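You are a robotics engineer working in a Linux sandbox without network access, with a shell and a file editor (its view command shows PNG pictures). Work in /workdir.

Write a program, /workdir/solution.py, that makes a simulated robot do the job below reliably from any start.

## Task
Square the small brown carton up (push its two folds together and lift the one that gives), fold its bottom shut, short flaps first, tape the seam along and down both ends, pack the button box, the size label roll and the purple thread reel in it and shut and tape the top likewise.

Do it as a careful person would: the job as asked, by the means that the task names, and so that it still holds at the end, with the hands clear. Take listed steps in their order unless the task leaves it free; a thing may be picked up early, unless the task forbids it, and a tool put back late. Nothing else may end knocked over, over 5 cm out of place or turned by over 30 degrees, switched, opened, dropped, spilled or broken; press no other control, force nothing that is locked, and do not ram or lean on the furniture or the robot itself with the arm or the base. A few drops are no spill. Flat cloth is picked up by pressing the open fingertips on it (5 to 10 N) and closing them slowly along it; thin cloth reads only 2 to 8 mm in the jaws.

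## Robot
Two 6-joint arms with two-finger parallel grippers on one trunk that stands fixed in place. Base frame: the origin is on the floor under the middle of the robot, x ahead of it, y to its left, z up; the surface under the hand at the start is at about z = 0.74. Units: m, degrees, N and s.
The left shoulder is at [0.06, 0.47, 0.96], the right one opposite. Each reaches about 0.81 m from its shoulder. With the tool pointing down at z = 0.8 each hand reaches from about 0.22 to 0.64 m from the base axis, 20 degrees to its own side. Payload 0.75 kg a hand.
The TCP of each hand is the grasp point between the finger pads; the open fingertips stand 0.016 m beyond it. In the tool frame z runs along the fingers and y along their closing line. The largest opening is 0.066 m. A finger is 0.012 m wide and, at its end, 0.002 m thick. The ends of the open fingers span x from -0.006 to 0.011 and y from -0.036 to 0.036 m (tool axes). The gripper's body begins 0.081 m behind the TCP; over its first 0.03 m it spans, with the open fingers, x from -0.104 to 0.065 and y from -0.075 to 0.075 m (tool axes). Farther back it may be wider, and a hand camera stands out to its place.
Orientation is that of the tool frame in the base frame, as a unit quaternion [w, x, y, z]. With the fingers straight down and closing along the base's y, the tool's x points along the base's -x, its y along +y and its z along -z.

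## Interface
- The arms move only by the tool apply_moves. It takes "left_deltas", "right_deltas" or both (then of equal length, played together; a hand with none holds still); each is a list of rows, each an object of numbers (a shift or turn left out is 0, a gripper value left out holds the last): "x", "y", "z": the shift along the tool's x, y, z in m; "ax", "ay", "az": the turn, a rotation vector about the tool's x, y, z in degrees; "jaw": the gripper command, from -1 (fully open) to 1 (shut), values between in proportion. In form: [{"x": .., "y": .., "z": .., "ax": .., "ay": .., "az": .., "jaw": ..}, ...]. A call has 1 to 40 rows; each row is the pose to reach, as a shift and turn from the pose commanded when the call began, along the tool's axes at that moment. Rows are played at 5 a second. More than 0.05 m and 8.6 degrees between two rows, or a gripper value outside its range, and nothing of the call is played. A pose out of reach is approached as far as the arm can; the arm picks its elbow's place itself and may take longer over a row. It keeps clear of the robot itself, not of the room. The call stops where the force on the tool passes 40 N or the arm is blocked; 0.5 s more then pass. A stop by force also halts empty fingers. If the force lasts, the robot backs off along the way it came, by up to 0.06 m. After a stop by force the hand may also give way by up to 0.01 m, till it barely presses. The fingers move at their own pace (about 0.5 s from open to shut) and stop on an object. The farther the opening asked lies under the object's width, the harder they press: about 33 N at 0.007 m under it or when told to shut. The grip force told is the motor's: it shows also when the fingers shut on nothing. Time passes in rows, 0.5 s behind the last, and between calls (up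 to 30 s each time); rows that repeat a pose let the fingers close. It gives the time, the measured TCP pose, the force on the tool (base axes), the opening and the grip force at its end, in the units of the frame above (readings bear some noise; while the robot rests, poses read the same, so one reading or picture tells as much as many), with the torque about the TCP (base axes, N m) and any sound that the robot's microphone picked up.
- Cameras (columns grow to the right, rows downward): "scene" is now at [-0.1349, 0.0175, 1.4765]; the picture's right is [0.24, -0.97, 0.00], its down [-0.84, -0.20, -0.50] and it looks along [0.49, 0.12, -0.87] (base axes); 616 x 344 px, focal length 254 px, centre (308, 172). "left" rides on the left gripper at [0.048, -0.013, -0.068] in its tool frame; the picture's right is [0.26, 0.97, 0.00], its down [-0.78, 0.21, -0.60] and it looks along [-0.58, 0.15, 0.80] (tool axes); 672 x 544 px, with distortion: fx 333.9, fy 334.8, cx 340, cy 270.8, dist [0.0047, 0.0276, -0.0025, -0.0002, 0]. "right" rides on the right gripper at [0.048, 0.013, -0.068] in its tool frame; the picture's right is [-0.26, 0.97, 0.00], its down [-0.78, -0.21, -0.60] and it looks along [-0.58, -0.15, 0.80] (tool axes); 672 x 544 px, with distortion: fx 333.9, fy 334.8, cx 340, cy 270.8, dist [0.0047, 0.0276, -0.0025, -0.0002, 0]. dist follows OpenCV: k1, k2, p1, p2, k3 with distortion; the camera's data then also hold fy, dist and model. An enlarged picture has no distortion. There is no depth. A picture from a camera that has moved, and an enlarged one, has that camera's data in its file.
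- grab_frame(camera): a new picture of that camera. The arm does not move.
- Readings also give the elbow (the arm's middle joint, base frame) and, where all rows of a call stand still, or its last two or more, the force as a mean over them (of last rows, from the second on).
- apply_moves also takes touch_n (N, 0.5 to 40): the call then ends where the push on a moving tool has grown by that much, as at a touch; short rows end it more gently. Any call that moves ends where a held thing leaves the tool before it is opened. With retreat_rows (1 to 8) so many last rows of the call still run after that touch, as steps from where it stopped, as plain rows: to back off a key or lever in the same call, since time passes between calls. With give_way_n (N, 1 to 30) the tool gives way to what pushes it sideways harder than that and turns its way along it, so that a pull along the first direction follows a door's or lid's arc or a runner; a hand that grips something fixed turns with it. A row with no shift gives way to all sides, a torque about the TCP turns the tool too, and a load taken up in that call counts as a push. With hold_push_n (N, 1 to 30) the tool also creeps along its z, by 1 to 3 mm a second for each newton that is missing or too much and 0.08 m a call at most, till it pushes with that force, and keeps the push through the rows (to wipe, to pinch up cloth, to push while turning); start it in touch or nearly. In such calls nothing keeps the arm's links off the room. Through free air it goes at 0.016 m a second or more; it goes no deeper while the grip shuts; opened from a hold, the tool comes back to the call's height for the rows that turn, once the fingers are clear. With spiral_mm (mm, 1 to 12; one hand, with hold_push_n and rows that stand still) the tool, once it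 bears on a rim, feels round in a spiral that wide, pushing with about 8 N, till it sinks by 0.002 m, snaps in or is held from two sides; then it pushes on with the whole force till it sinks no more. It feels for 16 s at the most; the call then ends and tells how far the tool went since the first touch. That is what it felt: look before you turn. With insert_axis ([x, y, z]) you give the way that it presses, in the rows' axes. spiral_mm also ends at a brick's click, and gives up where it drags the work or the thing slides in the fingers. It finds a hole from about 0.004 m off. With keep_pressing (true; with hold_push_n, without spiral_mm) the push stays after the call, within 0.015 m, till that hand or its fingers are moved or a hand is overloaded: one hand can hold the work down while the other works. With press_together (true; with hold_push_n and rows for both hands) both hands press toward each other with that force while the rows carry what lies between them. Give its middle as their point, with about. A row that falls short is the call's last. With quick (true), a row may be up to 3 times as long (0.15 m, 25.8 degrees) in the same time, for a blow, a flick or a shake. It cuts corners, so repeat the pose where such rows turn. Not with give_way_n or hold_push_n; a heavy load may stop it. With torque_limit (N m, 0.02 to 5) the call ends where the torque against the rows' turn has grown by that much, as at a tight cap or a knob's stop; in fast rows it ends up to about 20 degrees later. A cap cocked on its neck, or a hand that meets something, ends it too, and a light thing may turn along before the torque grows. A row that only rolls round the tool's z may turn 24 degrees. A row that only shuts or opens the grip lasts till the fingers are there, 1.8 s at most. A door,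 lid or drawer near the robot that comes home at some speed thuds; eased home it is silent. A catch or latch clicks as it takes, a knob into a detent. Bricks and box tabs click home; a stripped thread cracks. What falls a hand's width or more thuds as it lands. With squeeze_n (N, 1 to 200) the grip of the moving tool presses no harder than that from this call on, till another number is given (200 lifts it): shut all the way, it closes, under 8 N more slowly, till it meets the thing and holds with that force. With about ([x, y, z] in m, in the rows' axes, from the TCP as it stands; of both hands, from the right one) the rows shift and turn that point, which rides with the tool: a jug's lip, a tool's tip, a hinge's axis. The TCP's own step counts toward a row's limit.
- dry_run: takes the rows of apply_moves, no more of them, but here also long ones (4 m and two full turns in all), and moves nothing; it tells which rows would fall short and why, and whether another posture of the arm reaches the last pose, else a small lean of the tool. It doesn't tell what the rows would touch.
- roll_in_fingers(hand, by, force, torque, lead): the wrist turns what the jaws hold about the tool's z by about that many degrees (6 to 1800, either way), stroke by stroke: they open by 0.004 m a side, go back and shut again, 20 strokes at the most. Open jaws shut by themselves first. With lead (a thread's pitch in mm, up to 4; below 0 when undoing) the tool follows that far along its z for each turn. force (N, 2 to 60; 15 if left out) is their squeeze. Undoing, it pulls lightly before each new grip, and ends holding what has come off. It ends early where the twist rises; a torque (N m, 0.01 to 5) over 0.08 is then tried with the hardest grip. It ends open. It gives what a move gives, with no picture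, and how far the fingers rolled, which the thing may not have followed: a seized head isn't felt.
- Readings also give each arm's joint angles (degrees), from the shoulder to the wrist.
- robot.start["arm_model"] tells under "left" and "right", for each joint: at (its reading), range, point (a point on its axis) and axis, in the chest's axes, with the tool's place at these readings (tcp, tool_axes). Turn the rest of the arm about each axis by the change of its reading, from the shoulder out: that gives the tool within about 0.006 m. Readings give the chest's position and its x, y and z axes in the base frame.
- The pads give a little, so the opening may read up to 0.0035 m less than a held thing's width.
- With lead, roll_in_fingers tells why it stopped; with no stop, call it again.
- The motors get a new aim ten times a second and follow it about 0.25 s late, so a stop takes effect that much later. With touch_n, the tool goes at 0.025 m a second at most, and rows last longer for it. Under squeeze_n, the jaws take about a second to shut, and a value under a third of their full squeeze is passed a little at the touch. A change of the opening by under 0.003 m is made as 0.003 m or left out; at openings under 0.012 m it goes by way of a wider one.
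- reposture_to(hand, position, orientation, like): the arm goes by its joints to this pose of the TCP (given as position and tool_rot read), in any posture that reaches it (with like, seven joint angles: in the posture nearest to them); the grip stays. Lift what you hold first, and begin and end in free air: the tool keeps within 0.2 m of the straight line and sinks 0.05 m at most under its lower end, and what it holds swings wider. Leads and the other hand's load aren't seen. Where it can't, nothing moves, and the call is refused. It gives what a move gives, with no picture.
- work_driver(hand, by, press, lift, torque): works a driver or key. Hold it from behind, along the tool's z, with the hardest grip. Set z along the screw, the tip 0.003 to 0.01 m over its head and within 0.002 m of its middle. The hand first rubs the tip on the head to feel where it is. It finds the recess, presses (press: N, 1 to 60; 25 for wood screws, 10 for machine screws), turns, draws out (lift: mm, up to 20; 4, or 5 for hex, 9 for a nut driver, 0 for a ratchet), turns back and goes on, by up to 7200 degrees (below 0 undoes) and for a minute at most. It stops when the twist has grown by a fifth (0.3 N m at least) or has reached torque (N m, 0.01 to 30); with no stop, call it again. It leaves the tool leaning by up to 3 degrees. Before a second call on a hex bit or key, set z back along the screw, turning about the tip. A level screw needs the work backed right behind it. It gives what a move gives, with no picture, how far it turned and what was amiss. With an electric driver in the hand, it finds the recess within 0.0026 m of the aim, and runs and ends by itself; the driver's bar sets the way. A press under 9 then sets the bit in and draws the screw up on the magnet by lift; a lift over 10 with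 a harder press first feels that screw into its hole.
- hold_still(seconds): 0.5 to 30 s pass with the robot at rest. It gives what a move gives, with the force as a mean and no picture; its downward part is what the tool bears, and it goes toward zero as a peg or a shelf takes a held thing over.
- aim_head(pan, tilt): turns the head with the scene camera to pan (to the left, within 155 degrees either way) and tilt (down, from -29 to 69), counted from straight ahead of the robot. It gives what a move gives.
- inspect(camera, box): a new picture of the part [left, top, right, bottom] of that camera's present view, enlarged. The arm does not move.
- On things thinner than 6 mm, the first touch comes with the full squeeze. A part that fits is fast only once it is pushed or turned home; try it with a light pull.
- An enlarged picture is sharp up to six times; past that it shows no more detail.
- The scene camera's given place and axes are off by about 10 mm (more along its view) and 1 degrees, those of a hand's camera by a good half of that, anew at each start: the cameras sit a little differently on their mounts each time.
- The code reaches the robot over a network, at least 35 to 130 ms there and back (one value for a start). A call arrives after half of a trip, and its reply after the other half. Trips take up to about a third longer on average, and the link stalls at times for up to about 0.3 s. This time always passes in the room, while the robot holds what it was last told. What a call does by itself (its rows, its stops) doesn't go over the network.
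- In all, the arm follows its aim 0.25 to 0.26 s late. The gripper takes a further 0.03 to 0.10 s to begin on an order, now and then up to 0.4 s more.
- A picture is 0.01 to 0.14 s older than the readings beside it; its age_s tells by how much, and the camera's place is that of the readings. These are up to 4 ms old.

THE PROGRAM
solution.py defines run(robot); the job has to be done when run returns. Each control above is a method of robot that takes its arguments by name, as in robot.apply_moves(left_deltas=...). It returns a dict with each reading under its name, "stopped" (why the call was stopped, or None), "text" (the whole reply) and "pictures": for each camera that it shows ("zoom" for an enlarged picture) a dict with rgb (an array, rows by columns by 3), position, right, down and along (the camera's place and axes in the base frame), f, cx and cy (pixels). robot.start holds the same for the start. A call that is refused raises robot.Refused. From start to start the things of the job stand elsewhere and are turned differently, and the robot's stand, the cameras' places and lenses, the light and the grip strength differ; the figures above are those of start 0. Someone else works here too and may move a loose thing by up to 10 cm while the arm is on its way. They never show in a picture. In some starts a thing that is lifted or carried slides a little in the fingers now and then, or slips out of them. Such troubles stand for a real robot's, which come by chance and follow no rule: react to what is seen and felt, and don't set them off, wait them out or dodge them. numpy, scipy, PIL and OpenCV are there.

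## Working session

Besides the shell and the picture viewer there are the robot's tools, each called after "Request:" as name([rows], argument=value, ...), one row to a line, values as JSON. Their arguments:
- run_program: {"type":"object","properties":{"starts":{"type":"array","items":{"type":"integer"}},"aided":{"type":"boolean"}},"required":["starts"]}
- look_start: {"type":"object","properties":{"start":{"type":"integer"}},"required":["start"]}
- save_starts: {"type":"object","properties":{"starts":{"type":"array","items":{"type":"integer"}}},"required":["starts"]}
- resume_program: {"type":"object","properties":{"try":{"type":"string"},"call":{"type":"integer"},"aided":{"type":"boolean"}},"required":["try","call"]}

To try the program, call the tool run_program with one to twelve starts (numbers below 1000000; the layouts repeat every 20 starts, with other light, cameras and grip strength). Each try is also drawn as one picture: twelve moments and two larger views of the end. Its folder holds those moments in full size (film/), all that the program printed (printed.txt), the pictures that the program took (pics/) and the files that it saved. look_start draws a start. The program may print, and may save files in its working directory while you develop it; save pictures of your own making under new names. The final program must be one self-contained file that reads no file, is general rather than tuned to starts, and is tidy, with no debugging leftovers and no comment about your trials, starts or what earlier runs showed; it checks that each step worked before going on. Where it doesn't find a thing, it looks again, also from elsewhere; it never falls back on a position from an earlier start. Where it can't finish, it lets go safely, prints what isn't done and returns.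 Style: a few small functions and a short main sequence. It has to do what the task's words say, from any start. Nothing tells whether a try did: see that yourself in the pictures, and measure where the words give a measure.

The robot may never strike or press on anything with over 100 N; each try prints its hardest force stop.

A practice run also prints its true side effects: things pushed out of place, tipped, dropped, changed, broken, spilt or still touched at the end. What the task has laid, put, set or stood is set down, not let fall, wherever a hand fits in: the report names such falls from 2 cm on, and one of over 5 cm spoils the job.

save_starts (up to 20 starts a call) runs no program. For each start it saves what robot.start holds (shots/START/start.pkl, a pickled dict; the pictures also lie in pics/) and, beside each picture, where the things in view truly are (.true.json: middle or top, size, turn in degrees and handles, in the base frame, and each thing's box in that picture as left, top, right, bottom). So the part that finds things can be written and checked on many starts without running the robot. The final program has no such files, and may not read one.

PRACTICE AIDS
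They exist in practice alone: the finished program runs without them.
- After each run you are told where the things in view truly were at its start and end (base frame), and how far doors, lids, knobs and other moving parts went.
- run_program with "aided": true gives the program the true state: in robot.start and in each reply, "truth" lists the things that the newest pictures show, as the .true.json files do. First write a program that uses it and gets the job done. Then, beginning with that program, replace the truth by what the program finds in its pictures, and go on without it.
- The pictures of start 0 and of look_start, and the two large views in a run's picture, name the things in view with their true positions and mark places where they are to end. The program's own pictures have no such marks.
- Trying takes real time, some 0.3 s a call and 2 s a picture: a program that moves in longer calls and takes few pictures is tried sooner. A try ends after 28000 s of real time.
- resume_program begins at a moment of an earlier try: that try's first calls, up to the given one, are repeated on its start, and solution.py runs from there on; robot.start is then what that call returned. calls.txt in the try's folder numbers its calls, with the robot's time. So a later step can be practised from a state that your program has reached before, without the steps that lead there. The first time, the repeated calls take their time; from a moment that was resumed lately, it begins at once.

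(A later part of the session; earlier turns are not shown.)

```bash
cd /workdir && cat src/f_goods.py src/z_main.py src/c_cal.py
```

```text
# ---------------------------------------------------------------- handling the goods

CARRY_HEIGHT = 0.975


def grasp(thing, yaw, pitch):
    """The hand's pose on a thing's top; a long thing is taken nearer to its far end."""
    length, width, height = thing.size
    return thing.point(up=height - 0.016) + 0.4 * (length - width) * heading(yaw), aim(yaw, pitch)


def grasp_yaws(thing):
    return thing.yaw + np.arange(0, 360, 20 if thing.round else 180)


def ease(rig, arm, thing, yaw, pitch):
    """The least room, in mm or degrees, that a grasp leaves to the arm's limits and to the things around."""
    p, R = grasp(thing, yaw, pitch)
    hand, others = p + HAND_HULL @ R.T, [other for other in rig.goods if other.name != thing.name]
    if isinstance(rig.carton, Box):
        others.append(Thing('', (LENGTH + 0.01, WIDTH + 0.01, HEIGHT + FLAP), [], None, rig.carton.middle, rig.carton.yaw))
    leaflet = (rig.back + 0.55 * (hand[:, 2] - TABLE) - hand[:, 0])[hand[:, 2] > 0.83].min()
    return min(arm.margin([(p, R)]) + 3, 1000 * min(leaflet, arm.deck_room(p, R), *(other.gap(hand) for other in others)))


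def packing_grasp(rig, thing, yaws):
    """The right hand's best grasp that is steep enough to stand the thing in the carton: (ease, yaw, pitch)."""
    return max((min(12, ease(rig, rig.right, thing, yaw, pitch)) - abs(pitch - 80) / 4, yaw, pitch)
               for yaw in yaws for pitch in (88, 80, 72, 64))


def pick_up(rig, arm, thing, yaw, pitch):
    p, R = grasp(thing, yaw, pitch)
    rig.travel({arm: (at_height(p, CARRY_HEIGHT), R, OPEN)})
    arm.move(p + 0.06 * Z, R)
    rig.settle(arm)
    if has_moved(rig, thing) or not arm.move(p, step=0.008):
        raise Dropped(f'{thing.name} is not where it was')
    arm.take(thing.size[1] - 0.008)
    arm.move(p + 0.05 * Z, step=0.015)


def set_down(rig, arm, thing, above, pose):
    """Lowers the held thing from a point above its place, a little to one side where it catches on something, and lets go."""
    p, R = pose
    arm.move(above, R)
    rig.settle(arm)
    for aside in [0 * X] + [0.01 * heading(yaw_of(R[:, 1]) + turn) for turn in (0, 180, 90, 270)]:
        arm.move(at_height(p + aside, min(arm.p[2] + 0.02, p[2] + 0.06)), R, step=0.008)
        arm.lower(p + aside)
        if arm.where()[2] < p[2] + 0.014:
            break
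    arm.grip(thing.size[1] + 0.01)
    arm.follow([(p + 0.06 * Z, R), (above,)], step=0.01)


def free_places(rig, thing, keep_clear):
    """The thing at each place of bare table that is clear of the other goods and of some points."""
    view = rig.look(np.array([0.42, 0.06, TABLE]), 0.38)
    bare = view.table | (view.outline(placed([1.1 * solid for solid, _, _ in thing.parts], *thing.middle[:2], thing.yaw)) > 0)
    foot = np.vstack([cylinder(0.6 * thing.size[0], (0,)), cylinder(0.02, (0,), -0.035)])
    places = [replace(thing, middle=middle, yaw=60) for middle in cuboid(np.arange(0.29, 0.6, 0.015), np.arange(-0.05, 0.22, 0.015), (TABLE,))]
    return [place for place in places if place.gap(keep_clear) > 0.012 and bare[view.outline([place.middle + foot]) > 0].mean() > 0.97
            and all(other.gap(place.middle) > 0.6 * thing.size[0] + 0.008 for other in rig.goods if other is not thing)]


def ways_aside(rig, thing, keep_clear):
    """The ways to move a thing to a free place, each with its merit: it is easy, and the right hand can take it from there."""
    places = [(packing_grasp(rig, place, [place.yaw])[0], place) for place in free_places(rig, thing, keep_clear)]
    for arm, pitch in product((rig.left, rig.right), (80, 70, 60, 50)):
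        first, yaw = max((ease(rig, arm, thing, yaw, pitch), yaw) for yaw in grasp_yaws(thing))
        for later, place in sorted(places, key=lambda pair: -pair[0])[:8]:
            second, last_yaw = max((ease(rig, arm, place, yaw, pitch), yaw) for yaw in grasp_yaws(place))
            yield min(first, second, later + 3, 10) + later / 4 + pitch / 10, arm, thing, yaw, pitch, place, last_yaw


def set_aside(rig, things, keep_clear):
    """Moves the handiest of some things to a free place, if there is one."""
    ways = [way for thing in things for way in ways_aside(rig, thing, keep_clear)]
    if ways:
        _, arm, thing, yaw, pitch, place, last_yaw = max(ways, key=lambda way: way[0])
        p, R = grasp(place, last_yaw, pitch)
        height = CARRY_HEIGHT if arm is rig.right and isinstance(rig.carton, Box) else p[2] + 0.085
        with rig.attempt():
            pick_up(rig, arm, thing, yaw, pitch)
            arm.move(at_height(arm.p, height), step=0.02)
            rig.travel({arm: (at_height(p, height), R)})
            set_down(rig, arm, thing, p + 0.08 * Z, (p - 0.002 * Z, R))
            thing.middle, thing.yaw = place.middle, place.yaw
        locate(rig, thing)


def make_room(rig):
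    """Moves the goods off the places that the carton and the left hand are going to need."""
    flat, spot = flat_place(rig, see_flat(rig)), work_spot(rig)
    p, R = pin(flat, 0.007)
    needed = np.vstack([p + HAND_HULL @ R.T, *(cylinder(radius, (TABLE,), *spot[:2]) for radius in (0.05, 0.09, 0.122)),
                        *(flat.point(along, across) for along, across in product((0.025, 0.055), np.linspace(-EDGE, EDGE, 13)))])
    for _ in range(5):
        set_aside(rig, [thing for thing in rig.goods if thing.gap(needed) < 0.004], needed)
    rig.spot = work_spot(rig)


def packing_poses(box, thing, yaw, pitch):
    """The hand's poses that stand the held thing in its slot, leaning so that the hand fits between the flaps."""
    (along, across), (p, R) = thing.slot, grasp(thing, yaw, pitch)
    length, width, height = thing.size
    body = cylinder(width / 2, (0, height)) if thing.round else cuboid((-length / 2, length / 2), (-width / 2, width / 2), (0, height))
    body = (placed([body], *thing.middle[:2], thing.yaw)[0] - p) @ R
    for slack in (0, 8, -8):
        R = rot(box.axes[1], -np.degrees(6.2 * along)) @ aim(box.yaw + np.copysign(90, across) + slack, 79)
        yield at_height(box.point(along, across) - R @ body.mean(0), TABLE + 2 * BOARD + 0.001 - (body @ R[2]).min()), R


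def put_in(rig, thing, yaw, pitch):
    """Stands the held thing on the carton's floor; once it is over the opening, it can only end up inside."""
    def best_pose(box):
        return max(packing_poses(box, thing, yaw, pitch), key=lambda pose: min(5, arm.margin([pose])))

    arm = rig.right
    arm.move(at_height(arm.p, CARRY_HEIGHT), step=0.02)
    rig.travel({arm: (at_height(rig.carton.middle, CARRY_HEIGHT), best_pose(rig.carton)[1])})
    rig.goods.remove(thing)
    box = see_box(rig)
    p, R = best_pose(box)
    above = p + (HEIGHT + FLAP + 0.015) * Z - np.copysign(0.014, thing.slot[1]) * box.axes[1]
    set_down(rig, arm, thing, above, (p, R))


def pack(rig):
    """Puts the goods in with the right hand, the handiest first; what it cannot get at is first brought nearer."""
    set_in_place(rig)
    least_ease = 2
    for _ in range(12):
        see_box(rig)
        for thing in rig.goods:
            locate(rig, thing)
        (room, yaw, pitch), thing = max(((packing_grasp(rig, t, grasp_yaws(t)), t) for t in rig.goods), key=lambda pair: pair[0])
        if room < least_ease:
            set_aside(rig, rig.goods, cylinder(0.1, (TABLE,), *rig.carton.middle[:2]))
            least_ease -= 3
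            continue
        with rig.attempt():
            pick_up(rig, rig.right, thing, yaw, pitch)
            put_in(rig, thing, yaw, pitch)
            least_ease = 2
        if not rig.goods:
            return
    raise Failed(' and '.join(thing.name for thing in rig.goods) + ' could not be put in')


# ---------------------------------------------------------------- the job

def shutting(end):
    return [(f'fold the short {end} flaps', fold_short_flaps), (f'fold the long {end} flaps', fold_long_flaps), (f'tape the {end}', tape)]


STEPS = [('find the carton', survey), ('calibrate the camera', calibrate), ('find the gun and the goods', find_everything),
         ('make room', make_room), ('open the carton', open_and_stand), ('square it up', square_up), *shutting('bottom'),
         ('turn the carton over', turn_over), ('pack the goods', pack), *shutting('top')]


def let_go(rig):
    """Lowers whatever is still carried till it stands, opens the hands and takes them away."""
    for arm in (rig.right, rig.left):
        with suppress(Failed, rig.robot.Refused):
            if arm.carrying:
                arm.lower(at_height(arm.p, TABLE + 0.01))
            arm.grip(OPEN)
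            rig.park(arm)


def run(robot):
    rig = Rig(robot)
    for done, (_, step) in enumerate(STEPS):
        try:
            step(rig)
        except (Failed, robot.Refused) as trouble:
            print(f'Stopped, as {trouble}. Not done:', '; '.join(name for name, _ in STEPS[done:]))
            let_go(rig)
            return
    print('The carton is packed and taped.')

# ---------------------------------------------------------------- calibration

# fingertip position, yaw and pitch of the left hand, then of the right one
CALIBRATION_POSES = [((0.35, 0.08, 0.89), -90, 12, (0.33, -0.31, 0.89), 90, 12),
                     ((0.39, -0.03, 0.89), -90, 25, (0.37, -0.32, 0.88), 62, 25),
                     ((0.33, -0.05, 0.84), -90, 45, (0.43, -0.18, 0.84), 90, 40),
                     ((0.40, 0.00, 0.84), -120, 55, (0.30, -0.15, 0.83), 120, 55),
                     ((0.42, 0.07, 0.85), -120, 60, (0.39, -0.14, 0.83), 145, 55),
                     ((0.27, 0.07, 0.90), -120, 55, (0.37, -0.31, 0.90), 150, 70),
                     ((0.27, 0.06, 0.94), -150, 12, (0.26, -0.24, 0.97), 150, 55),
                     ((0.43, 0.22, 0.86), -70, 50, (0.47, -0.43, 0.87), 60, 50),
                     ((0.38, 0.34, 0.88), -80, 55, (0.42, -0.58, 0.86), 65, 55)]
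CAMERA_SPREAD = [0.013, 0.01, 0.013, 0.018, 0.018, 0.018]
JOINT_SPREAD = [1.5, 0.8, 1.0, 4.0, 1.5]
PANS = (-15, -35, 10)


def survey(rig):
    """Parks the arms, balances the colours and finds the flat carton, turning the head if need be."""
    rig.park(rig.left, rig.right)
    for pan in PANS:
        view = rig.overview(pan)
        for points in view.blobs(view.colour(20, 44, 0.28) & (view.val > 0.3), 0.03, TABLE)[:3]:
            columns, rows = np.round(view.project(points)).astype(int).T
            rig.colour_gain = CARD_COLOUR / np.median(view.rgb[rows, columns], axis=0)
            rig.carton = find_flat(View(view.picture, rig.camera_error, rig.colour_gain))
            if rig.carton:
                return
        rig.colour_gain = np.ones(3)
    raise Failed('the carton was not found')


def fold_pixels(view, flat):
    """The pixels of the flat carton's two folds; their true distance tells how far off the camera is."""
    solids, votes = lying_carton(), view.votes(view.card & ~view.tape)
    x, y, yaw, stretch, _ = climb(lambda k: view.support(placed([s * [k[3], k[4], 1] for s in solids], *k[:3]), votes),
                                  [*flat.fold[:2], flat.yaw, 1, 1], [0.004, 0.004, 1, 0.012, 0.012])
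    return view.project(np.array([x, y, TABLE + 0.007]) + np.outer([0, stretch * (LENGTH + WIDTH)], heading(yaw)))


def fit_calibration(rig, shots, within, ruler):
    """Fits the camera's error and the joint offsets to the fingertips that lie near where they are expected."""
    def apply(k):
        rig.camera_error, rig.left.offsets[:5], rig.right.offsets[:5] = k[:6], k[6:11], k[11:]
        for view in [ruler[0]] + [shot[0] for shot in shots]:
            view.place(rig.camera_error)

    def misses(k):
        apply(k * spread)
        tips = [(view.project(arm.forward(q + arm.error(q))[0]) - pixel) / view.f / 0.0015 for view, arm, q, pixel in seen]
        length = norm(np.diff(ruler[0].ground(ruler[1], TABLE + 0.007), axis=0))
        return np.concatenate([*tips, [(length - LENGTH - WIDTH) / 0.0015]])

    def softened(k):
        miss = misses(k)
        return np.concatenate([np.sign(miss) * np.sqrt(4 * np.log1p(miss ** 2 / 4)), k])

    spread = np.array(CAMERA_SPREAD + 2 * JOINT_SPREAD)
    seen = [(view, arm, q, find_fingertip(view, *arm.forward(q + arm.error(q)), within)) for view, arm, q in shots]
    seen = [shot for shot in seen if shot[3] is not None]
    rough = least_squares(lambda k: np.concatenate([misses(k) / 3, k]), np.zeros(16), loss='soft_l1').x
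    miss = misses(least_squares(softened, rough).x)[:-1].reshape(-1, 2)
    return [arm for (_, arm, _, _), m in zip(seen, miss) if norm(m) < 3]


def calibrate(rig):
    """Shows the fingertips to the camera in several postures, so that hands and pictures agree."""
    view = rig.look(rig.carton.point(0.16), 0.28)
    ruler, shots = (view, fold_pixels(view, fit_flat(view, rig.carton))), []
    for nudge in (0 * Y, 0.03 * X - 0.04 * Y):
        for poses in CALIBRATION_POSES:
            goals = {arm: (nudge + p, aim(yaw, pitch), SHUT) for arm, (p, yaw, pitch) in ((rig.left, poses[:3]), (rig.right, poses[3:]))}
            rig.travel(goals)
            shots += [(rig.look(arm.p, 0.24), arm, arm.read_joints()) for arm in goals]
        rig.park(rig.left, rig.right, clear=0)
        fit_calibration(rig, shots, 0.06, ruler)
        agreed = fit_calibration(rig, shots, 0.012, ruler)
        if min(agreed.count(rig.left), agreed.count(rig.right)) >= 6:
            return
    raise Failed('the camera does not show the fingertips')


def locate(rig, thing):
    """Finds a thing where it was last seen, or else anywhere on the table, turning the head if need be."""
    if thing.middle is not None and find_thing(rig.look(thing.middle, 0.3), thing):
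        return
    for pan in PANS:
        if find_thing(rig.overview(pan), thing):
            find_thing(rig.look(thing.middle, 0.3), thing)
            rig.turn_head(PANS[0])
            return
    raise Failed(f'{thing.name} was not found')


def has_moved(rig, thing):
    """A last look at a thing, past the hand that is about to take it."""
    seen = replace(thing)
    find_thing(rig.look(thing.middle, 0.3), seen)
    return norm(seen.middle - thing.middle) > 0.012


def see_flat(rig):
    """The flat carton as it lies now."""
    flat = find_flat(rig.look(rig.carton.point(0.16), 0.3)) or find_flat(rig.overview(PANS[0]))
    if not flat:
        raise Failed('the carton was lost from sight')
    rig.carton = flat
    return flat


def see_lifted(rig, flat):
    """The lying carton, which may be opened or tilted."""
    view = rig.look(flat.point(0.16, 0, 0.05), 0.3)
    votes = view.votes(view.card & ~view.tape)
    fits = [fit_flat(view, replace(flat, opening=opening, tilt=tilt), lifted=True) for opening, tilt in ((48, 0), (22, 0), (2, 15))]
    return max(fits, key=lambda fit: view.support(fit.solids(), votes))


def see_box(rig, free=None):
    """The standing carton as it is now; it is sought farther round if it is not where it was."""
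    for reach, half_width in ((0.03, 0.36), (0.12, 0.5)):
        old, view = rig.carton, rig.look(rig.carton.point(0, 0, -0.03), half_width)
        view.hide(rig.right.where() + cuboid(*[(-0.04, 0.04)] * 3))
        votes, shifts = box_votes(view), np.arange(-reach, reach + 0.01, 0.03)

        def support(box):
            return view.support(box.solids(), votes)

        guesses = [max((replace(old, middle=old.middle + [x, y, 0], yaw=old.yaw + turn) for x, y in product(shifts, shifts)), key=support)
                   for turn in (0, -15, 15, -35, 35)]
        box = max((fit_box(view, votes, guess, free) for guess in guesses), key=support)
        if view.share(box.solids(), view.card) > 0.85:
            rig.carton = box
            return box
    raise Failed('the carton was lost from sight')


def find_everything(rig):
    view = rig.overview(PANS[0])
    rig.back = leaflet_front(view, see_flat(rig).point(0.16))
    rig.gun, rig.goods = tape_gun(), [button_box(), reel(), label_roll()]
    for thing in [rig.gun] + rig.goods:
        find_thing(view, thing)
        locate(rig, thing)
```

```bash
cd /workdir && cat src/b_see.py
```

```text
# ---------------------------------------------------------------- seeing

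CARD_COLOUR = np.array([180.0, 143.0, 98.0])


class View:
    """A picture with its camera put right and its colours balanced on the carton's brown."""

    def __init__(self, picture, camera_error, colour_gain):
        self.picture = picture
        self.f, self.middle = picture['f'], np.array([picture['cx'], picture['cy']]) - 0.5
        self.place(camera_error)
        self.rgb = cv2.GaussianBlur(np.asarray(picture['rgb'], np.float32), (0, 0), 1.0) * np.float32(colour_gain)
        self.hue, self.sat, self.val = cv2.split(cv2.cvtColor(self.rgb / 255, cv2.COLOR_RGB2HSV))
        self.tape = self.colour(15, 36, 0.62) & (self.val > 0.25)
        self.card = self.colour(18, 42, 0.33) & (self.val > 0.12)
        self.white = (self.sat < 0.3) & (self.val > 0.5) & (self.rgb[..., 0] > np.maximum(0.9 * self.rgb[..., 1], 0.95 * self.rgb[..., 2]))
        amber = self.colour(34, 62, 0.4) & (self.val > 0.4)
        self.masks = {'tape': self.tape, 'white': self.white, 'amber': amber, 'red': self.colour(-20, 13, 0.5),
                      'pale': self.white | self.colour(34, 70, 0.2), 'blue': self.colour(200, 240, 0.4),
                      'purple': self.colour(255, 325, 0.3)}
        self.table = self.colour(180, 240, 0.07) & (self.sat < 0.38) & (self.val > 0.2)
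        self.robot = ~self.card & ((self.val < 0.14) | (self.val < 0.28) & (self.sat < 0.45) | (self.val < 0.42) & (self.sat < 0.12))

    def place(self, camera_error):
        self.origin = np.array(self.picture['position']) + camera_error[:3]
        self.axes = Rotation.from_rotvec(camera_error[3:]).apply([self.picture[k] for k in ('right', 'down', 'along')])

    def colour(self, low_hue, high_hue, least_saturation):
        return ((self.hue - low_hue) % 360 < high_hue - low_hue) & (self.sat > least_saturation)

    def project(self, points):
        local = (points - self.origin) @ self.axes.T
        return self.middle + self.f * local[..., :2] / local[..., 2:]

    def ground(self, pixels, z):
        """The points at a height that these pixels show."""
        rays = (np.asarray(pixels) - self.middle) / self.f @ self.axes[:2] + self.axes[2]
        return self.origin + rays * (z - self.origin[2]) / rays[..., 2:]

    def outline(self, solids):
        """The mask of the pixels that some convex solids, given by their corners, cover."""
        mask = np.zeros(self.val.shape, np.uint8)
        for corners in solids:
            cv2.fillConvexPoly(mask, cv2.convexHull((16 * self.project(corners)).astype(np.int32)), 1, cv2.LINE_8, 4)
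        return mask

    def hide(self, solid):
        """Counts what lies within a solid's outline as part of the robot."""
        hidden = self.outline([solid]) > 0
        self.robot, self.white = self.robot | hidden, self.white & ~hidden

    def votes(self, mask):
        """1 for a pixel of the mask, 0 where the robot may hide it, else -1."""
        return np.where(mask, 1, np.where(self.robot, 0, -1)).astype(np.float32)

    def support(self, solids, votes):
        mask = self.outline(solids)
        return cv2.mean(votes, mask)[0] * cv2.countNonZero(mask)

    def share(self, solids, mask):
        """The part of the solids' outline that the mask fills, of all that the robot does not hide."""
        shown = (self.outline(solids) > 0) & (mask | ~self.robot)
        return float((mask & shown).sum() / max(1, shown.sum()))

    def blobs(self, mask, least_area, z):
        """The patches of a mask that are no smaller than an area in m2, as points at a height, the largest first."""
        count, labels, stats, _ = cv2.connectedComponentsWithStats(cv2.medianBlur(mask.astype(np.uint8), 3))
        areas = stats[:, cv2.CC_STAT_AREA] * ((self.origin[2] - z) / self.axes[2, 2] / self.f) ** 2
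        return [self.ground(np.argwhere(labels == k)[:, ::-1], z) for k in np.argsort(-areas) if k and areas[k] > least_area]


def climb(score, start, steps, rounds=5):
    """The parameters of the nearest peak of a score, by a pattern search with shrinking steps."""
    x, steps = np.array(start, float), np.array(steps, float)
    best = score(x)
    for _ in range(rounds):
        for _ in range(25):
            before = x
            for change in (*np.diag(steps), *np.diag(-steps), None):
                trial = 2 * x - before if change is None else x + change
                value = score(trial)
                if value > best:
                    x, best = trial, value
            if x is before:
                break
        steps /= 2
    return x


def slide(score, start, steps):
    """Like climb, for a score whose peak is a slanting ridge."""
    x = np.zeros(len(start))
    for size in (1, 0.5, -0.3):
        simplex = x + size * np.vstack([0 * x, np.eye(len(x))])
        x = minimize(lambda k: -score(start + k * steps), x, method='Nelder-Mead',
                     options={'initial_simplex': simplex, 'xatol': 0.03, 'fatol': np.inf}).x
    return start + x * steps


def placed(solids, x, y, yaw=0.0):
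    turn = rot(Z, yaw).T
    return [corners @ turn + [x, y, TABLE] for corners in solids]


def long_axis(points):
    """The yaw of the longer side of the least rectangle round some points."""
    _, (a, b), angle = cv2.minAreaRect(np.float32(points[:, :2] * 1000))
    return angle if a > b else angle + 90

# the carton, hinge to hinge
LENGTH, WIDTH, HEIGHT, FLAP, BOARD = 0.19, 0.129, 0.096, 0.066, 0.0035
EDGE = HEIGHT / 2 + FLAP
RIM_ON_FLAPS, RIM_ON_BOTTOM = TABLE + FLAP + HEIGHT, TABLE + BOARD + HEIGHT
# the walls spring back till the short flaps stop them
WALL_ANGLE = {RIM_ON_FLAPS: 87.5, RIM_ON_BOTTOM: 92.5}


def lying_carton(opening=2.0, tilt=0.0):
    """The carton's boards as it lies: x from its left fold, opened by an angle and tilted about that fold."""
    front, side = (size * np.array([cos(a), 0, sin(a)]) for size, a in ((LENGTH, tilt), (WIDTH, tilt + opening)))
    solids = []
    for start, along, upper in ((0 * X, front, -1), (front, side, -1), (0 * X, side, 1), (side, front, 1)):
        axes = np.array([unit(along), Y, upper * np.cross(unit(along), Y)])
        reach = EDGE if along is front else EDGE - 0.004
        for inset, half in ((0, HEIGHT / 2), (0.003, reach)):
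            solids.append(start + BOARD * Z + cuboid((inset, norm(along) - inset), (-half, half), (0, BOARD)) @ axes)
    return solids


@dataclass
class Flat:
    """The lying carton: the middle of its left fold, the yaw toward its right fold, and how far it is opened and tilted."""
    fold: np.ndarray
    yaw: float
    opening: float = 2.0
    tilt: float = 0.0

    @property
    def axes(self):
        return heading(self.yaw), heading(self.yaw + 90)

    def point(self, along, across=0.0, up=0.0):
        return self.fold + rot(Z, self.yaw) @ [along, across, up]

    def solids(self):
        return placed(lying_carton(self.opening, self.tilt), *self.fold[:2], self.yaw)


def fit_flat(view, guess, lifted=False):
    def model(k):
        return Flat(at_height(k, TABLE), *k[2:])

    votes = view.votes(view.card & ~view.tape)
    start, steps = [*guess.fold[:2], guess.yaw, guess.opening, guess.tilt], [0.008, 0.008, 2, 4, 2]
    size = 5 if lifted else 3
    return model(climb(lambda k: view.support(model(k).solids(), votes), start[:size], steps[:size]))


def find_flat(view):
    """The flat carton in a picture, or None."""
    for points in view.blobs(view.card & ~view.tape, 0.02, TABLE + 0.008):
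        yaw = wrap(long_axis(points) + 90, 180) - 90
        flat = fit_flat(view, Flat(points.mean(0) - (LENGTH + WIDTH) / 2 * heading(yaw), yaw))
        if view.share(flat.solids(), view.card) > 0.9:
            return flat
    return None


@dataclass
class Box:
    """The standing carton: its middle on the table, the yaw of its seam, the angle between its walls,
    the height of its rim, and how far its upper flaps are folded in (the right or near one first)."""
    middle: np.ndarray
    yaw: float
    angle: float = 90.0
    rim: float = RIM_ON_FLAPS
    long_flaps: tuple = (0.0, 0.0)
    short_flaps: tuple = (0.0, 0.0)

    @property
    def axes(self):
        return heading(self.yaw), heading(self.yaw + 90)

    def point(self, along, across=0.0, above_rim=0.0):
        return at_height(self.middle, self.rim) + rot(Z, self.yaw) @ [along, across, above_rim]

    def with_flap(self, kind, side, fold):
        return replace(self, **{kind: tuple(fold if k == side else old for k, old in zip((-1, 1), getattr(self, kind)))})

    def corner(self, along, across, outset=BOARD / 2):
        """The top corner on the side that two signs give."""
        return self.point(along * LENGTH / 2, across * (BOARD / 2 + outset)) + across * WIDTH / 2 * heading(self.yaw + self.angle) \
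            + along * outset * heading(self.yaw + self.angle - 90)

    def wall(self, along, across):
        """The middle of the flap hinge on the side that one sign gives, and the direction into the carton there."""
        if along:
            return self.point(along * LENGTH / 2, 0, -0.004), -along * heading(self.yaw + self.angle - 90)
        return self.point(0, across * BOARD / 2) + across * WIDTH / 2 * heading(self.yaw + self.angle), -across * self.axes[1]

    def solids(self):
        corners = [self.corner(*signs, 0) for signs in product((-1, 1), repeat=2)]
        solids = [np.array(corners + [at_height(c, TABLE) for c in corners])]
        for side, long, short in zip((-1, 1), self.long_flaps, self.short_flaps):
            for ends, inward, fold, drop in (([self.corner(k, side, 0) for k in (-1, 1)], self.yaw + 90, long, 0),
                                             ([self.corner(side, k, 0) for k in (-1, 1)], self.yaw + self.angle - 90, short, 0.004)):
                hinge = np.array(ends) + 0.004 * unit(ends[1] - ends[0]) * [[1], [-1]] - drop * Z
                solids.append(np.vstack([hinge, hinge + FLAP * (cos(fold) * Z - sin(fold) * side * heading(inward))]))
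        return solids


def box_votes(view):
    """Votes for the standing carton; they count little next to white, for the leaflet's pictures are of the same brown."""
    near_white = cv2.distanceTransform(np.uint8(~view.white), cv2.DIST_L2, 3) < 0.025 * view.f
    return view.votes(view.card) * np.where(near_white & view.card, 0.3, 1).astype(np.float32) - view.white


def fit_box(view, votes, guess, free=None):
    """Fits the carton's place and yaw and, if named as free, its 'angle' or its 'long_flaps'."""
    def model(k):
        more = {'angle': k[-1], 'long_flaps': tuple(k[3:])}
        return replace(guess, middle=at_height(k, TABLE), yaw=k[2], **({free: more[free]} if free else {}))

    start = np.hstack([guess.middle[:2], guess.yaw, getattr(guess, free) if free else []])
    return model(slide(lambda k: view.support(model(k).solids(), votes), start, np.array([0.012, 0.012, 5, 8, 8])[:len(start)]))


FINGERS = np.vstack([cuboid((-0.004, 0.004), (-0.001, 0.001), (0,)), cuboid((-0.021, 0.021), (-0.014, 0.014), (-0.04,))])


def find_fingertip(view, p, R, within):
    """The pixel of the shut fingertips that are expected at a pose, or None."""
    scale = view.f / ((p - view.origin) @ view.axes[2])
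    size, pad = int(0.022 * scale), int(within * scale)
    expected = view.project(p)
    x, y = np.round(expected).astype(int)
    if not (size <= x < view.val.shape[1] - size and size <= y < view.val.shape[0] - size):
        return None
    wedge = view.outline([p + FINGERS @ R.T])[y - size:y + size + 1, x - size:x + size + 1] > 0
    disc = np.hypot(*np.mgrid[-size:size + 1, -size:size + 1]) <= size
    template = np.float32(disc * np.where(wedge, 1, -1) / disc.sum())
    dark = np.pad(np.float32(2 * np.clip((0.42 - view.val) / 0.16, 0, 1) * (view.sat < 0.45) - 1), pad)
    match = cv2.matchTemplate(dark[y - size:y + size + 2 * pad + 1, x - size:x + size + 2 * pad + 1], template, cv2.TM_CCORR)
    _, best, _, place = cv2.minMaxLoc(match)
    return expected + place - pad if best > 0.75 else None


@dataclass
class Thing:
    """A loose thing: its size, its parts (each with its colour and the colour that it covers), its place
    on the carton's floor, where it was last seen, and its size and parts in its other posture, if it may topple."""
    name: str
    size: tuple
    parts: list
    slot: tuple = None
    middle: np.ndarray = None
    yaw: float = 0.0
    other_posture: tuple = None

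    @property
    def round(self):
        return self.size[0] == self.size[1]

    def point(self, along=0.0, across=0.0, up=0.0):
        return self.middle + rot(Z, self.yaw) @ [along, across, up]

    def gap(self, points):
        """How near some points come to it."""
        x, y, z = np.abs((points - self.middle) @ rot(Z, self.yaw)).T
        beside = np.hypot(x, y) - self.size[0] / 2 if self.round else np.maximum(x - self.size[0] / 2, y - self.size[1] / 2)
        return np.maximum(beside, z - self.size[2]).min()


def reel():
    parts = [(cylinder(0.0205, (0.004, 0.056)), 'purple', None), (cylinder(0.022, (0.055, 0.058)), 'pale', 'purple')]
    lying = [(cylinder(0.0205, (-0.025, 0.025))[:, ::-1] + 0.022 * Z, 'purple', None)]
    return Thing('the thread reel', (0.044, 0.044, 0.058), parts, (0.017, -0.031), other_posture=((0.058, 0.044, 0.03), lying))


def label_roll():
    parts = [(cylinder(0.0115, (0.03,)), 'amber', 'white'), (cylinder(0.025, (0, 0.03)), 'white', None)]
    return Thing('the label roll', (0.05, 0.05, 0.03), parts, (0.034, 0.031))


def button_box():
    parts = [(cuboid((-0.0375, 0.0375), (-0.024, 0.024), (0, 0.032)), 'blue', None),
             (cuboid((-0.031, 0.031), (-0.018, 0.018), (0.032,)), 'white', 'blue')]
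    return Thing('the button box', (0.075, 0.048, 0.032), parts, (-0.036, 0.02))


def tape_gun():
    parts = [(cuboid((-0.06, 0.067), (-0.009, 0.009), (0.013, 0.045)), 'red', None),
             (cylinder(0.0505, (0.004, 0.054), 0.128, 0.0275), 'tape', None),
             (cylinder(0.036, (0.053,), 0.128, 0.0275), 'red', 'tape')]
    return Thing('the tape gun', (0.12, 0.022, 0.047), parts)


def fit_parts(view, parts):
    """How well a picture shows a thing's parts where it shows them best, and the x, y and yaw there."""
    def score(k):
        return sum(view.support(placed([solid], *k), vote) for (solid, _, _), vote in zip(parts, votes))

    def agreement(k):
        masks = [view.outline(placed([solid], *k)) > 0 for solid, _, _ in parts]
        covered = sum((mask for mask, part in zip(masks, parts) if part[2]), 0 * masks[0]) > 0
        shown = [mask if under else mask & ~covered for mask, (_, _, under) in zip(masks, parts)]
        return min((mask & view.masks[part[1]]).sum() / max(1, mask.sum()) for mask, part in zip(shown, parts))

    votes = [view.votes(view.masks[colour]) - (view.votes(view.masks[under]) if under else 0) for _, colour, under in parts]
    first, colour, _ = parts[0]
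    fits = [climb(score, [*points.mean(0)[:2], wrap(long_axis(points), 180) + turn], [0.005, 0.005, 4])
            for points in view.blobs(view.masks[colour], 1.2e-4, TABLE + first[:, 2].mean())[:12] for turn in (0, 90, 180, 270)]
    return max(((agreement(k), *k) for k in fits), default=(0, 0, 0, 0))


def find_thing(view, thing):
    """Notes where a picture shows the thing, and whether it has toppled; tells whether it shows it at all."""
    fit = fit_parts(view, thing.parts)
    if thing.other_posture and (other := fit_parts(view, thing.other_posture[1]))[0] > max(0.78, fit[0] + 0.15):
        fit, (thing.size, thing.parts), thing.other_posture = other, thing.other_posture, (thing.size, thing.parts)
    if fit[0] < 0.45:
        return False
    thing.middle, thing.yaw = at_height(fit[1:], TABLE), fit[3]
    return True


def leaflet_front(view, carton):
    """The x of the foot of the leaflet that stands behind the carton's middle, or else a safe guess."""
    for points in view.blobs(cv2.morphologyEx(np.uint8(view.white), cv2.MORPH_OPEN, np.ones((4, 4))), 0.01, TABLE):
        bands = np.round(points[:, 1] / 0.02)
        front = float(np.percentile([points[bands == k, 0].min() for k in np.unique(bands)], 25))
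        if front > carton[0] + 0.08 and abs(points[:, 1].mean() - carton[1]) < 0.25:
            return front
    return carton[0] + 0.17
```

```bash
cd /workdir && cat build.sh dev/x2.py dev/zdbg.py sl.sh tp.sh fn.sh
```

```text
#!/bin/bash
# ./build.sh dev/xN.py [run:step]  -> solution.py with the debug layer;  ./build.sh -> final
cd /workdir; cat src/*.py > solution.py
[ -z "$1" ] && { python3 names.py all; exit; }
cat dev/zdbg.py $1 >> solution.py; python3 names.py
if [ -n "$2" ]; then d=$(ls -d runs/${2%%:*}* | head -1); l=$(grep "^${2##*:} " $d/ck.txt | tail -1); set -- $l; echo "RESUME = ($1, '$3')" >> solution.py; echo "resume $(basename $d) call $2"; fi
def look(rig):
    snap(half=0.22)
TEST = [s for _, s in STEPS] + [look]
def run(robot): run_steps(robot, TEST)

# ================= debug layer
import builtins, pickle, base64, zlib, os, traceback, time
np.set_printoptions(suppress=True, linewidth=200, precision=3)
_log = open('log.txt', 'w'); _rd = open('reads.pkl', 'wb'); _T = {}; G = [None]
def log(*a): builtins.print(*a, file=_log, flush=True)
def mm(v): return '(' + ' '.join('%d' % round(1000 * x) for x in v) + ')'
_call = Rig.call
def _logged(self, name, **kw):
    try: r = _call(self, name, **kw)
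    except self.robot.Refused as e:
        log('  REFUSED', name, str(e)[:200]); raise
    self.n = getattr(self, 'n', 0) + 1
    new = {t['name'].replace('small brown carton', 'c').strip(): t for t in (r.get('truth') or [])}; _T.update(new)
    pickle.dump((self.n, dict({k: v for k, v in r.items() if k not in ('pictures', 'arm_model')}, sent=(self.left.sent, self.right.sent)), dict(_T), name, self.camera_error, self.colour_gain, self.left.offsets.copy(), self.right.offsets.copy()), _rd); _rd.flush()
    if r.get('heard') and set(r['heard'].split(', ')) != {'rip'}: log('  #%d heard' % self.n, r['heard'])
    if r.get('stopped') and 'touch_n' not in kw: log('  #%d STOP' % self.n, str(r['stopped'])[:120])
    if 'out of reach' in r.get('text', ''): log('  #%d SHORT' % self.n, [l for l in r['text'].split('\n') if 'out of reach' in l][0][:200])
    return r
Rig.call = _logged
def show(tag, *arms):
    rig = G[0]; s = '#%d %s' % (rig.n, tag)
    for a in arms:
        s += ' |%s %s e%s F%s w%.1f' % (a.name[0].upper(), mm(a.where()), mm(a.where() - a.p), mm(np.array(a.reading('ft_force')) / 1000), 1000 * a.reading('width'))
    log(s)
def tr():
    c = _T.get('c')
    if not c: return
    s = 'true %s yaw %s tilt %s z %s;' % (mm(c['centre']), c['yaw'], c['tilt'], c['foot_top_z'])
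    s += ' '.join('%s=%s' % (''.join(w[0] if w not in ('back', 'bottom') else w[:2] for w in k.split()[1:]), v['now']) for k, v in sorted(_T.items()) if 'now' in v and k.startswith('c ') and abs(v['now']) > 0.5)
    log('    ', s)
def true_box():
    c = np.array(_T['c']['centre']); b = np.array(_T['c back wall']['centre'])
    return (c + b) / 2, _T['c']['yaw'], _T['c left wall']['now']
def snap(point=None, half=0.28):
    rig = G[0]; c = rig.carton
    rig.look(point if point is not None else (c.point(0.16, 0, 0.04) if isinstance(c, Flat) else c.point(0)), half); tr()
def checkpoint(rig, k):
    d = {key: v for key, v in vars(rig).items() if key not in ('robot', 'last', 'left', 'right')}
    d['scene'] = dict(rig.scene, rgb=np.zeros((344, 616, 3), np.uint8))
    def plain(v):
        if isinstance(v, list): return [plain(x) for x in v]
        return ('@', type(v).__name__, {a: plain(b) for a, b in vars(v).items()}) if hasattr(v, '__dataclass_fields__') else v
    arms = [{key: v for key, v in vars(a).items() if key != 'rig'} for a in (rig.left, rig.right)]
    blob = base64.b64encode(zlib.compress(pickle.dumps(({key: plain(v) for key, v in d.items()}, arms, dict(_T))))).decode()
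    with open('ck.txt', 'a') as f: f.write('%s %d %s\n' % (k, rig.n, blob))
def begin(robot):
    robot.start.setdefault('pictures', {}).setdefault('scene', None)
    rig = G[0] = Rig(robot); rig.n = 0
    if 'RESUME' not in globals(): return rig, 0
    d, arms, T = pickle.loads(zlib.decompress(base64.b64decode(RESUME[1]))); _T.update(T)
    def rich(v):
        if isinstance(v, list): return [rich(x) for x in v]
        if isinstance(v, tuple) and len(v) == 3 and isinstance(v[0], str) and v[0] == '@':
            o = object.__new__(globals()[v[1]]); vars(o).update({a: rich(b) for a, b in v[2].items()}); return o
        return v
    vars(rig).update({k: rich(v) for k, v in d.items()})
    for a, s in zip((rig.left, rig.right), arms): vars(a).update(s)
    return rig, RESUME[0]
def run_steps(robot, steps):
    rig, first = begin(robot)
    try:
        for k, step in enumerate(steps):
            if k < first: continue
            checkpoint(rig, k); log('== %d %s #%d t=%.0f' % (k, step.__name__, rig.n, rig.last['clock']))
            step(rig); tr()
        checkpoint(rig, len(steps)); log('== end #%d t=%.0f' % (rig.n, rig.last['clock']))
    except Exception:
        e = sys.exc_info(); log('FAILED', repr(e[1]), ' < '.join('%s:%d' % (f.name, f.lineno) for f in traceback.extract_tb(e[2])[::-1][:5])); tr()
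    rig.wait(0.5)
def watch(name, after):
    f = globals()[name]
    def g(*a, **k):
        r = f(*a, **k); after(r, *a, **k); return r
    g.__name__ = name; globals()[name] = g
def _flat(r, *a, **k):
    if 'c' in _T: log('    Flat', mm(r.point(0.095)[:2]), 'yaw %.1f' % r.yaw, 'err', mm((r.point(0.095) - _T['c']['centre'])[:2]), '%.1f' % (r.yaw - _T['c']['yaw']))
watch('see_flat', _flat)
watch('fit_calibration', lambda r, rig, *a: log('    cal', r.count(rig.left), r.count(rig.right), mm(rig.camera_error[:3]), np.degrees(rig.camera_error[3:]).round(1), 'L', rig.left.offsets.round(1), 'R', rig.right.offsets.round(1)) if a[1] < 0.02 else 0)
_N = {'the thread reel': 'purple thread reel', 'the label roll': 'size label roll', 'the button box': 'button box', 'the tape gun': 'red tape gun'}
def _thing(r, rig, th):
    t = _T.get(_N[th.name])
    log('    %s %s %.0f' % (th.name, mm(th.middle[:2]), th.yaw), 'err ' + mm((th.middle - (t['handles'][0] if 'handles' in t else t['centre']))[:2]) if t else '')
watch('locate', _thing)
import sys
_tf = open('trace.txt', 'w')
def truth_line():
    c = _T.get('c')
    if not c: return ''
    s = '%s y%.0f t%.0f z%s ' % (mm(c['centre']), c['yaw'], c['tilt'], mm(c['foot_top_z']))
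    return s + ' '.join('%s=%.0f' % (''.join(w[0] if w not in ('back', 'bottom') else w[:2] for w in k.split()[1:]), v['now']) for k, v in sorted(_T.items()) if 'now' in v and k.startswith('c ') and abs(v['now']) > 2 and 'back wall' not in k and 'right wall' not in k)
_call2 = Rig.call
def _traced(self, name, **kw):
    r = _call2(self, name, **kw)
    f = sys._getframe(1); names = []
    while f and f.f_code.co_name != 'run_steps':
        if f.f_code.co_name not in ('g', '<lambda>', '<genexpr>', '<listcomp>', 'move', 'follow', 'shift'): names.append('%s%d' % (f.f_code.co_name[:9], f.f_lineno) if len(names) else f.f_code.co_name[:9] + str(f.f_lineno))
        f = f.f_back
    s = '#%d t%.0f %s' % (self.n, self.last['clock'], '<'.join(names[:2]))
    for a in (self.left, self.right):
        if a.name + '_deltas' in kw: s += ' |%s %s e%s F%s w%.0f' % (a.name[0].upper(), mm(a.where()), mm(a.where() - a.p), mm(np.array(a.reading('ft_force')) / 1000), 1000 * a.reading('width'))
    g = [t for t in (r.get('truth') or []) if t['name'] == 'red tape gun']
    if g and len(self.right.hull) > len(HAND_HULL) and 'right_deltas' in kw and 'c back wall' in _T and g[0]['centre'][2] > 0.85:
        g = g[0]; m, yaw, _ = true_box(); m[2] = _T['c']['foot_top_z'][1]; grip = getattr(self, 'grip', None) or GUN_GRIP
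        if isinstance(self.carton, Box): m[2] = self.carton.rim
        loc = lambda P: mm((P - m) @ rot(Z, wrap(yaw + 33, 180) - 33)); Gm = self.right.measured()[1] @ grip[1].T
        h = np.array(g['handles'][0]); e = unit(np.array(g['centre']) - h); w = unit(Gm[:, 2] - e * (e @ Gm[:, 2])); A = cos(10.9) * e - sin(10.9) * np.cross(w, e)
        s += ' ROLLER est%s true%s' % (loc(self.right.where(in_hand(ROLLER, grip))), loc(h + 0.2345 * A - 0.031 * np.cross(w, A)))
    t = truth_line()
    if t != getattr(_traced, 'old', ''): s += ' || ' + t; _traced.old = t
    if r.get('heard'): s += ' HEARD ' + str(r['heard'])
    if r.get('stopped'): s += ' STOP ' + ('touch' if 'touch_n' in kw else str(r['stopped'])[:90])
    builtins.print(s, file=_tf, flush=True)
    return r
Rig.call = _traced
def _box(r, *a, **k):
    if 'c back wall' in _T:
        c, yaw, ang = true_box()
        log('    box #%d' % G[0].n, mm(r.middle[:2]), 'yaw %.1f angle %.1f flaps %s' % (r.yaw, r.angle, np.round(r.long_flaps)), 'err', mm((r.middle - c)[:2]), '%.1f' % wrap(r.yaw - yaw, 180), 'true angle', ang)
watch('see_box', _box)
watch('see_lifted', lambda r, *a: (log('    opened %.0f tilt %.0f' % (r.opening, r.tilt), truth_line()), _flat(r)))
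watch('see_grip', lambda r, rig: log('    GRIP', r, '%.0f %.0f' % (1000 * (rig.grip[0] - GUN_GRIP[0])[0], turn_between(np.eye(3), rig.grip[1] @ GUN_GRIP[1].T)[1])))
watch('hold_down', lambda r, *a: r or log('    HOLD failed'))
watch('drag', lambda r, *a: log('    drag'))
Dropped.__init__ = lambda self, why: (log('  #%d DROPPED' % G[0].n, why), Exception.__init__(self, why))[1]
watch('has_moved', lambda r, rig, th: r and log('    MOVED', th.name))
watch('tape_shows', lambda r, *a: log('    TAPE shows', r))
watch('tape_seam', lambda r, *a: log('    TAPE ran', r))
watch('roll', lambda r, rig, *pl, **k: builtins.print('#%d ROLLER at%s cmd%s' % (rig.n, mm(r), mm(pl[-1][:2])), file=_tf, flush=True))
watch('crease', lambda r, *a: r or log('    CREASE failed'))
#!/bin/bash
# shortest log: only steps and troubles
for d in $(ls -d /workdir/runs/$1*); do echo "-- $(basename $d): $(grep '^==' $d/log.txt | awk '{printf "%s%s ", $2, $(NF-1)}')"
grep -v "^==\|^     true\|    the .* err\|    box\|    Flat\|heard snap$\|the held thing left the tool; the c\|    opened\|TAPE .* True" $d/log.txt | sed 's/; the commanded.*//; s/stopped in //; s/the force on the tool passed its limit/force/; s/(the readings.*//; s/out of reach, approached as far as the arm can//; s/array//' | uniq | cut -c1-${2:-130} | head -${3:-25}; done
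#!/bin/bash
# tape trace: run first last
d=$(ls -d /workdir/runs/$1* | tail -1)
awk -v a=$2 -v b=$3 '{n=substr($1,2)+0} n>=a && n<=b' $d/trace.txt | python3 -c "
import sys,re
L=sys.stdin.read().split('\n'); box=''
for i,l in enumerate(L):
    m=re.search(r'\|\| (\([^)]*\) y\S+ t\S+)',l)
    if m: box=m.group(1)
    h=re.search(r'HEARD (.*)',l); h=h.group(1).replace('rip','r').replace(', ','') if h else ''
    if ' roll' in l and i+1<len(L) and 'ROLLER at' in L[i+1]:
        t=re.search(r'true(\([^)]*\))',l); f=re.search(r'F\([^)]*\)',l)
        print(L[i+1].replace('ROLLER ',''), 'true'+t.group(1) if t else '', f.group(0), h, box); box=''
    elif h or 'STOP' in l: print(l.split()[0], l.split()[2][:12], h, 'STOP' if 'STOP' in l else '')
"
f () 
{ 
    awk -v a=$2 -v b=$3 '{n=substr($1,2)+0} n>=a && n<=b' runs/$1/trace.txt | sed 's/<open_and_[0-9]*//; s/ w0//; s/z(7[0-9 ]*)//; s/STOP.*/STOP/; s/ t[0-9]* / /' | cut -c1-${4:-140}
}
```

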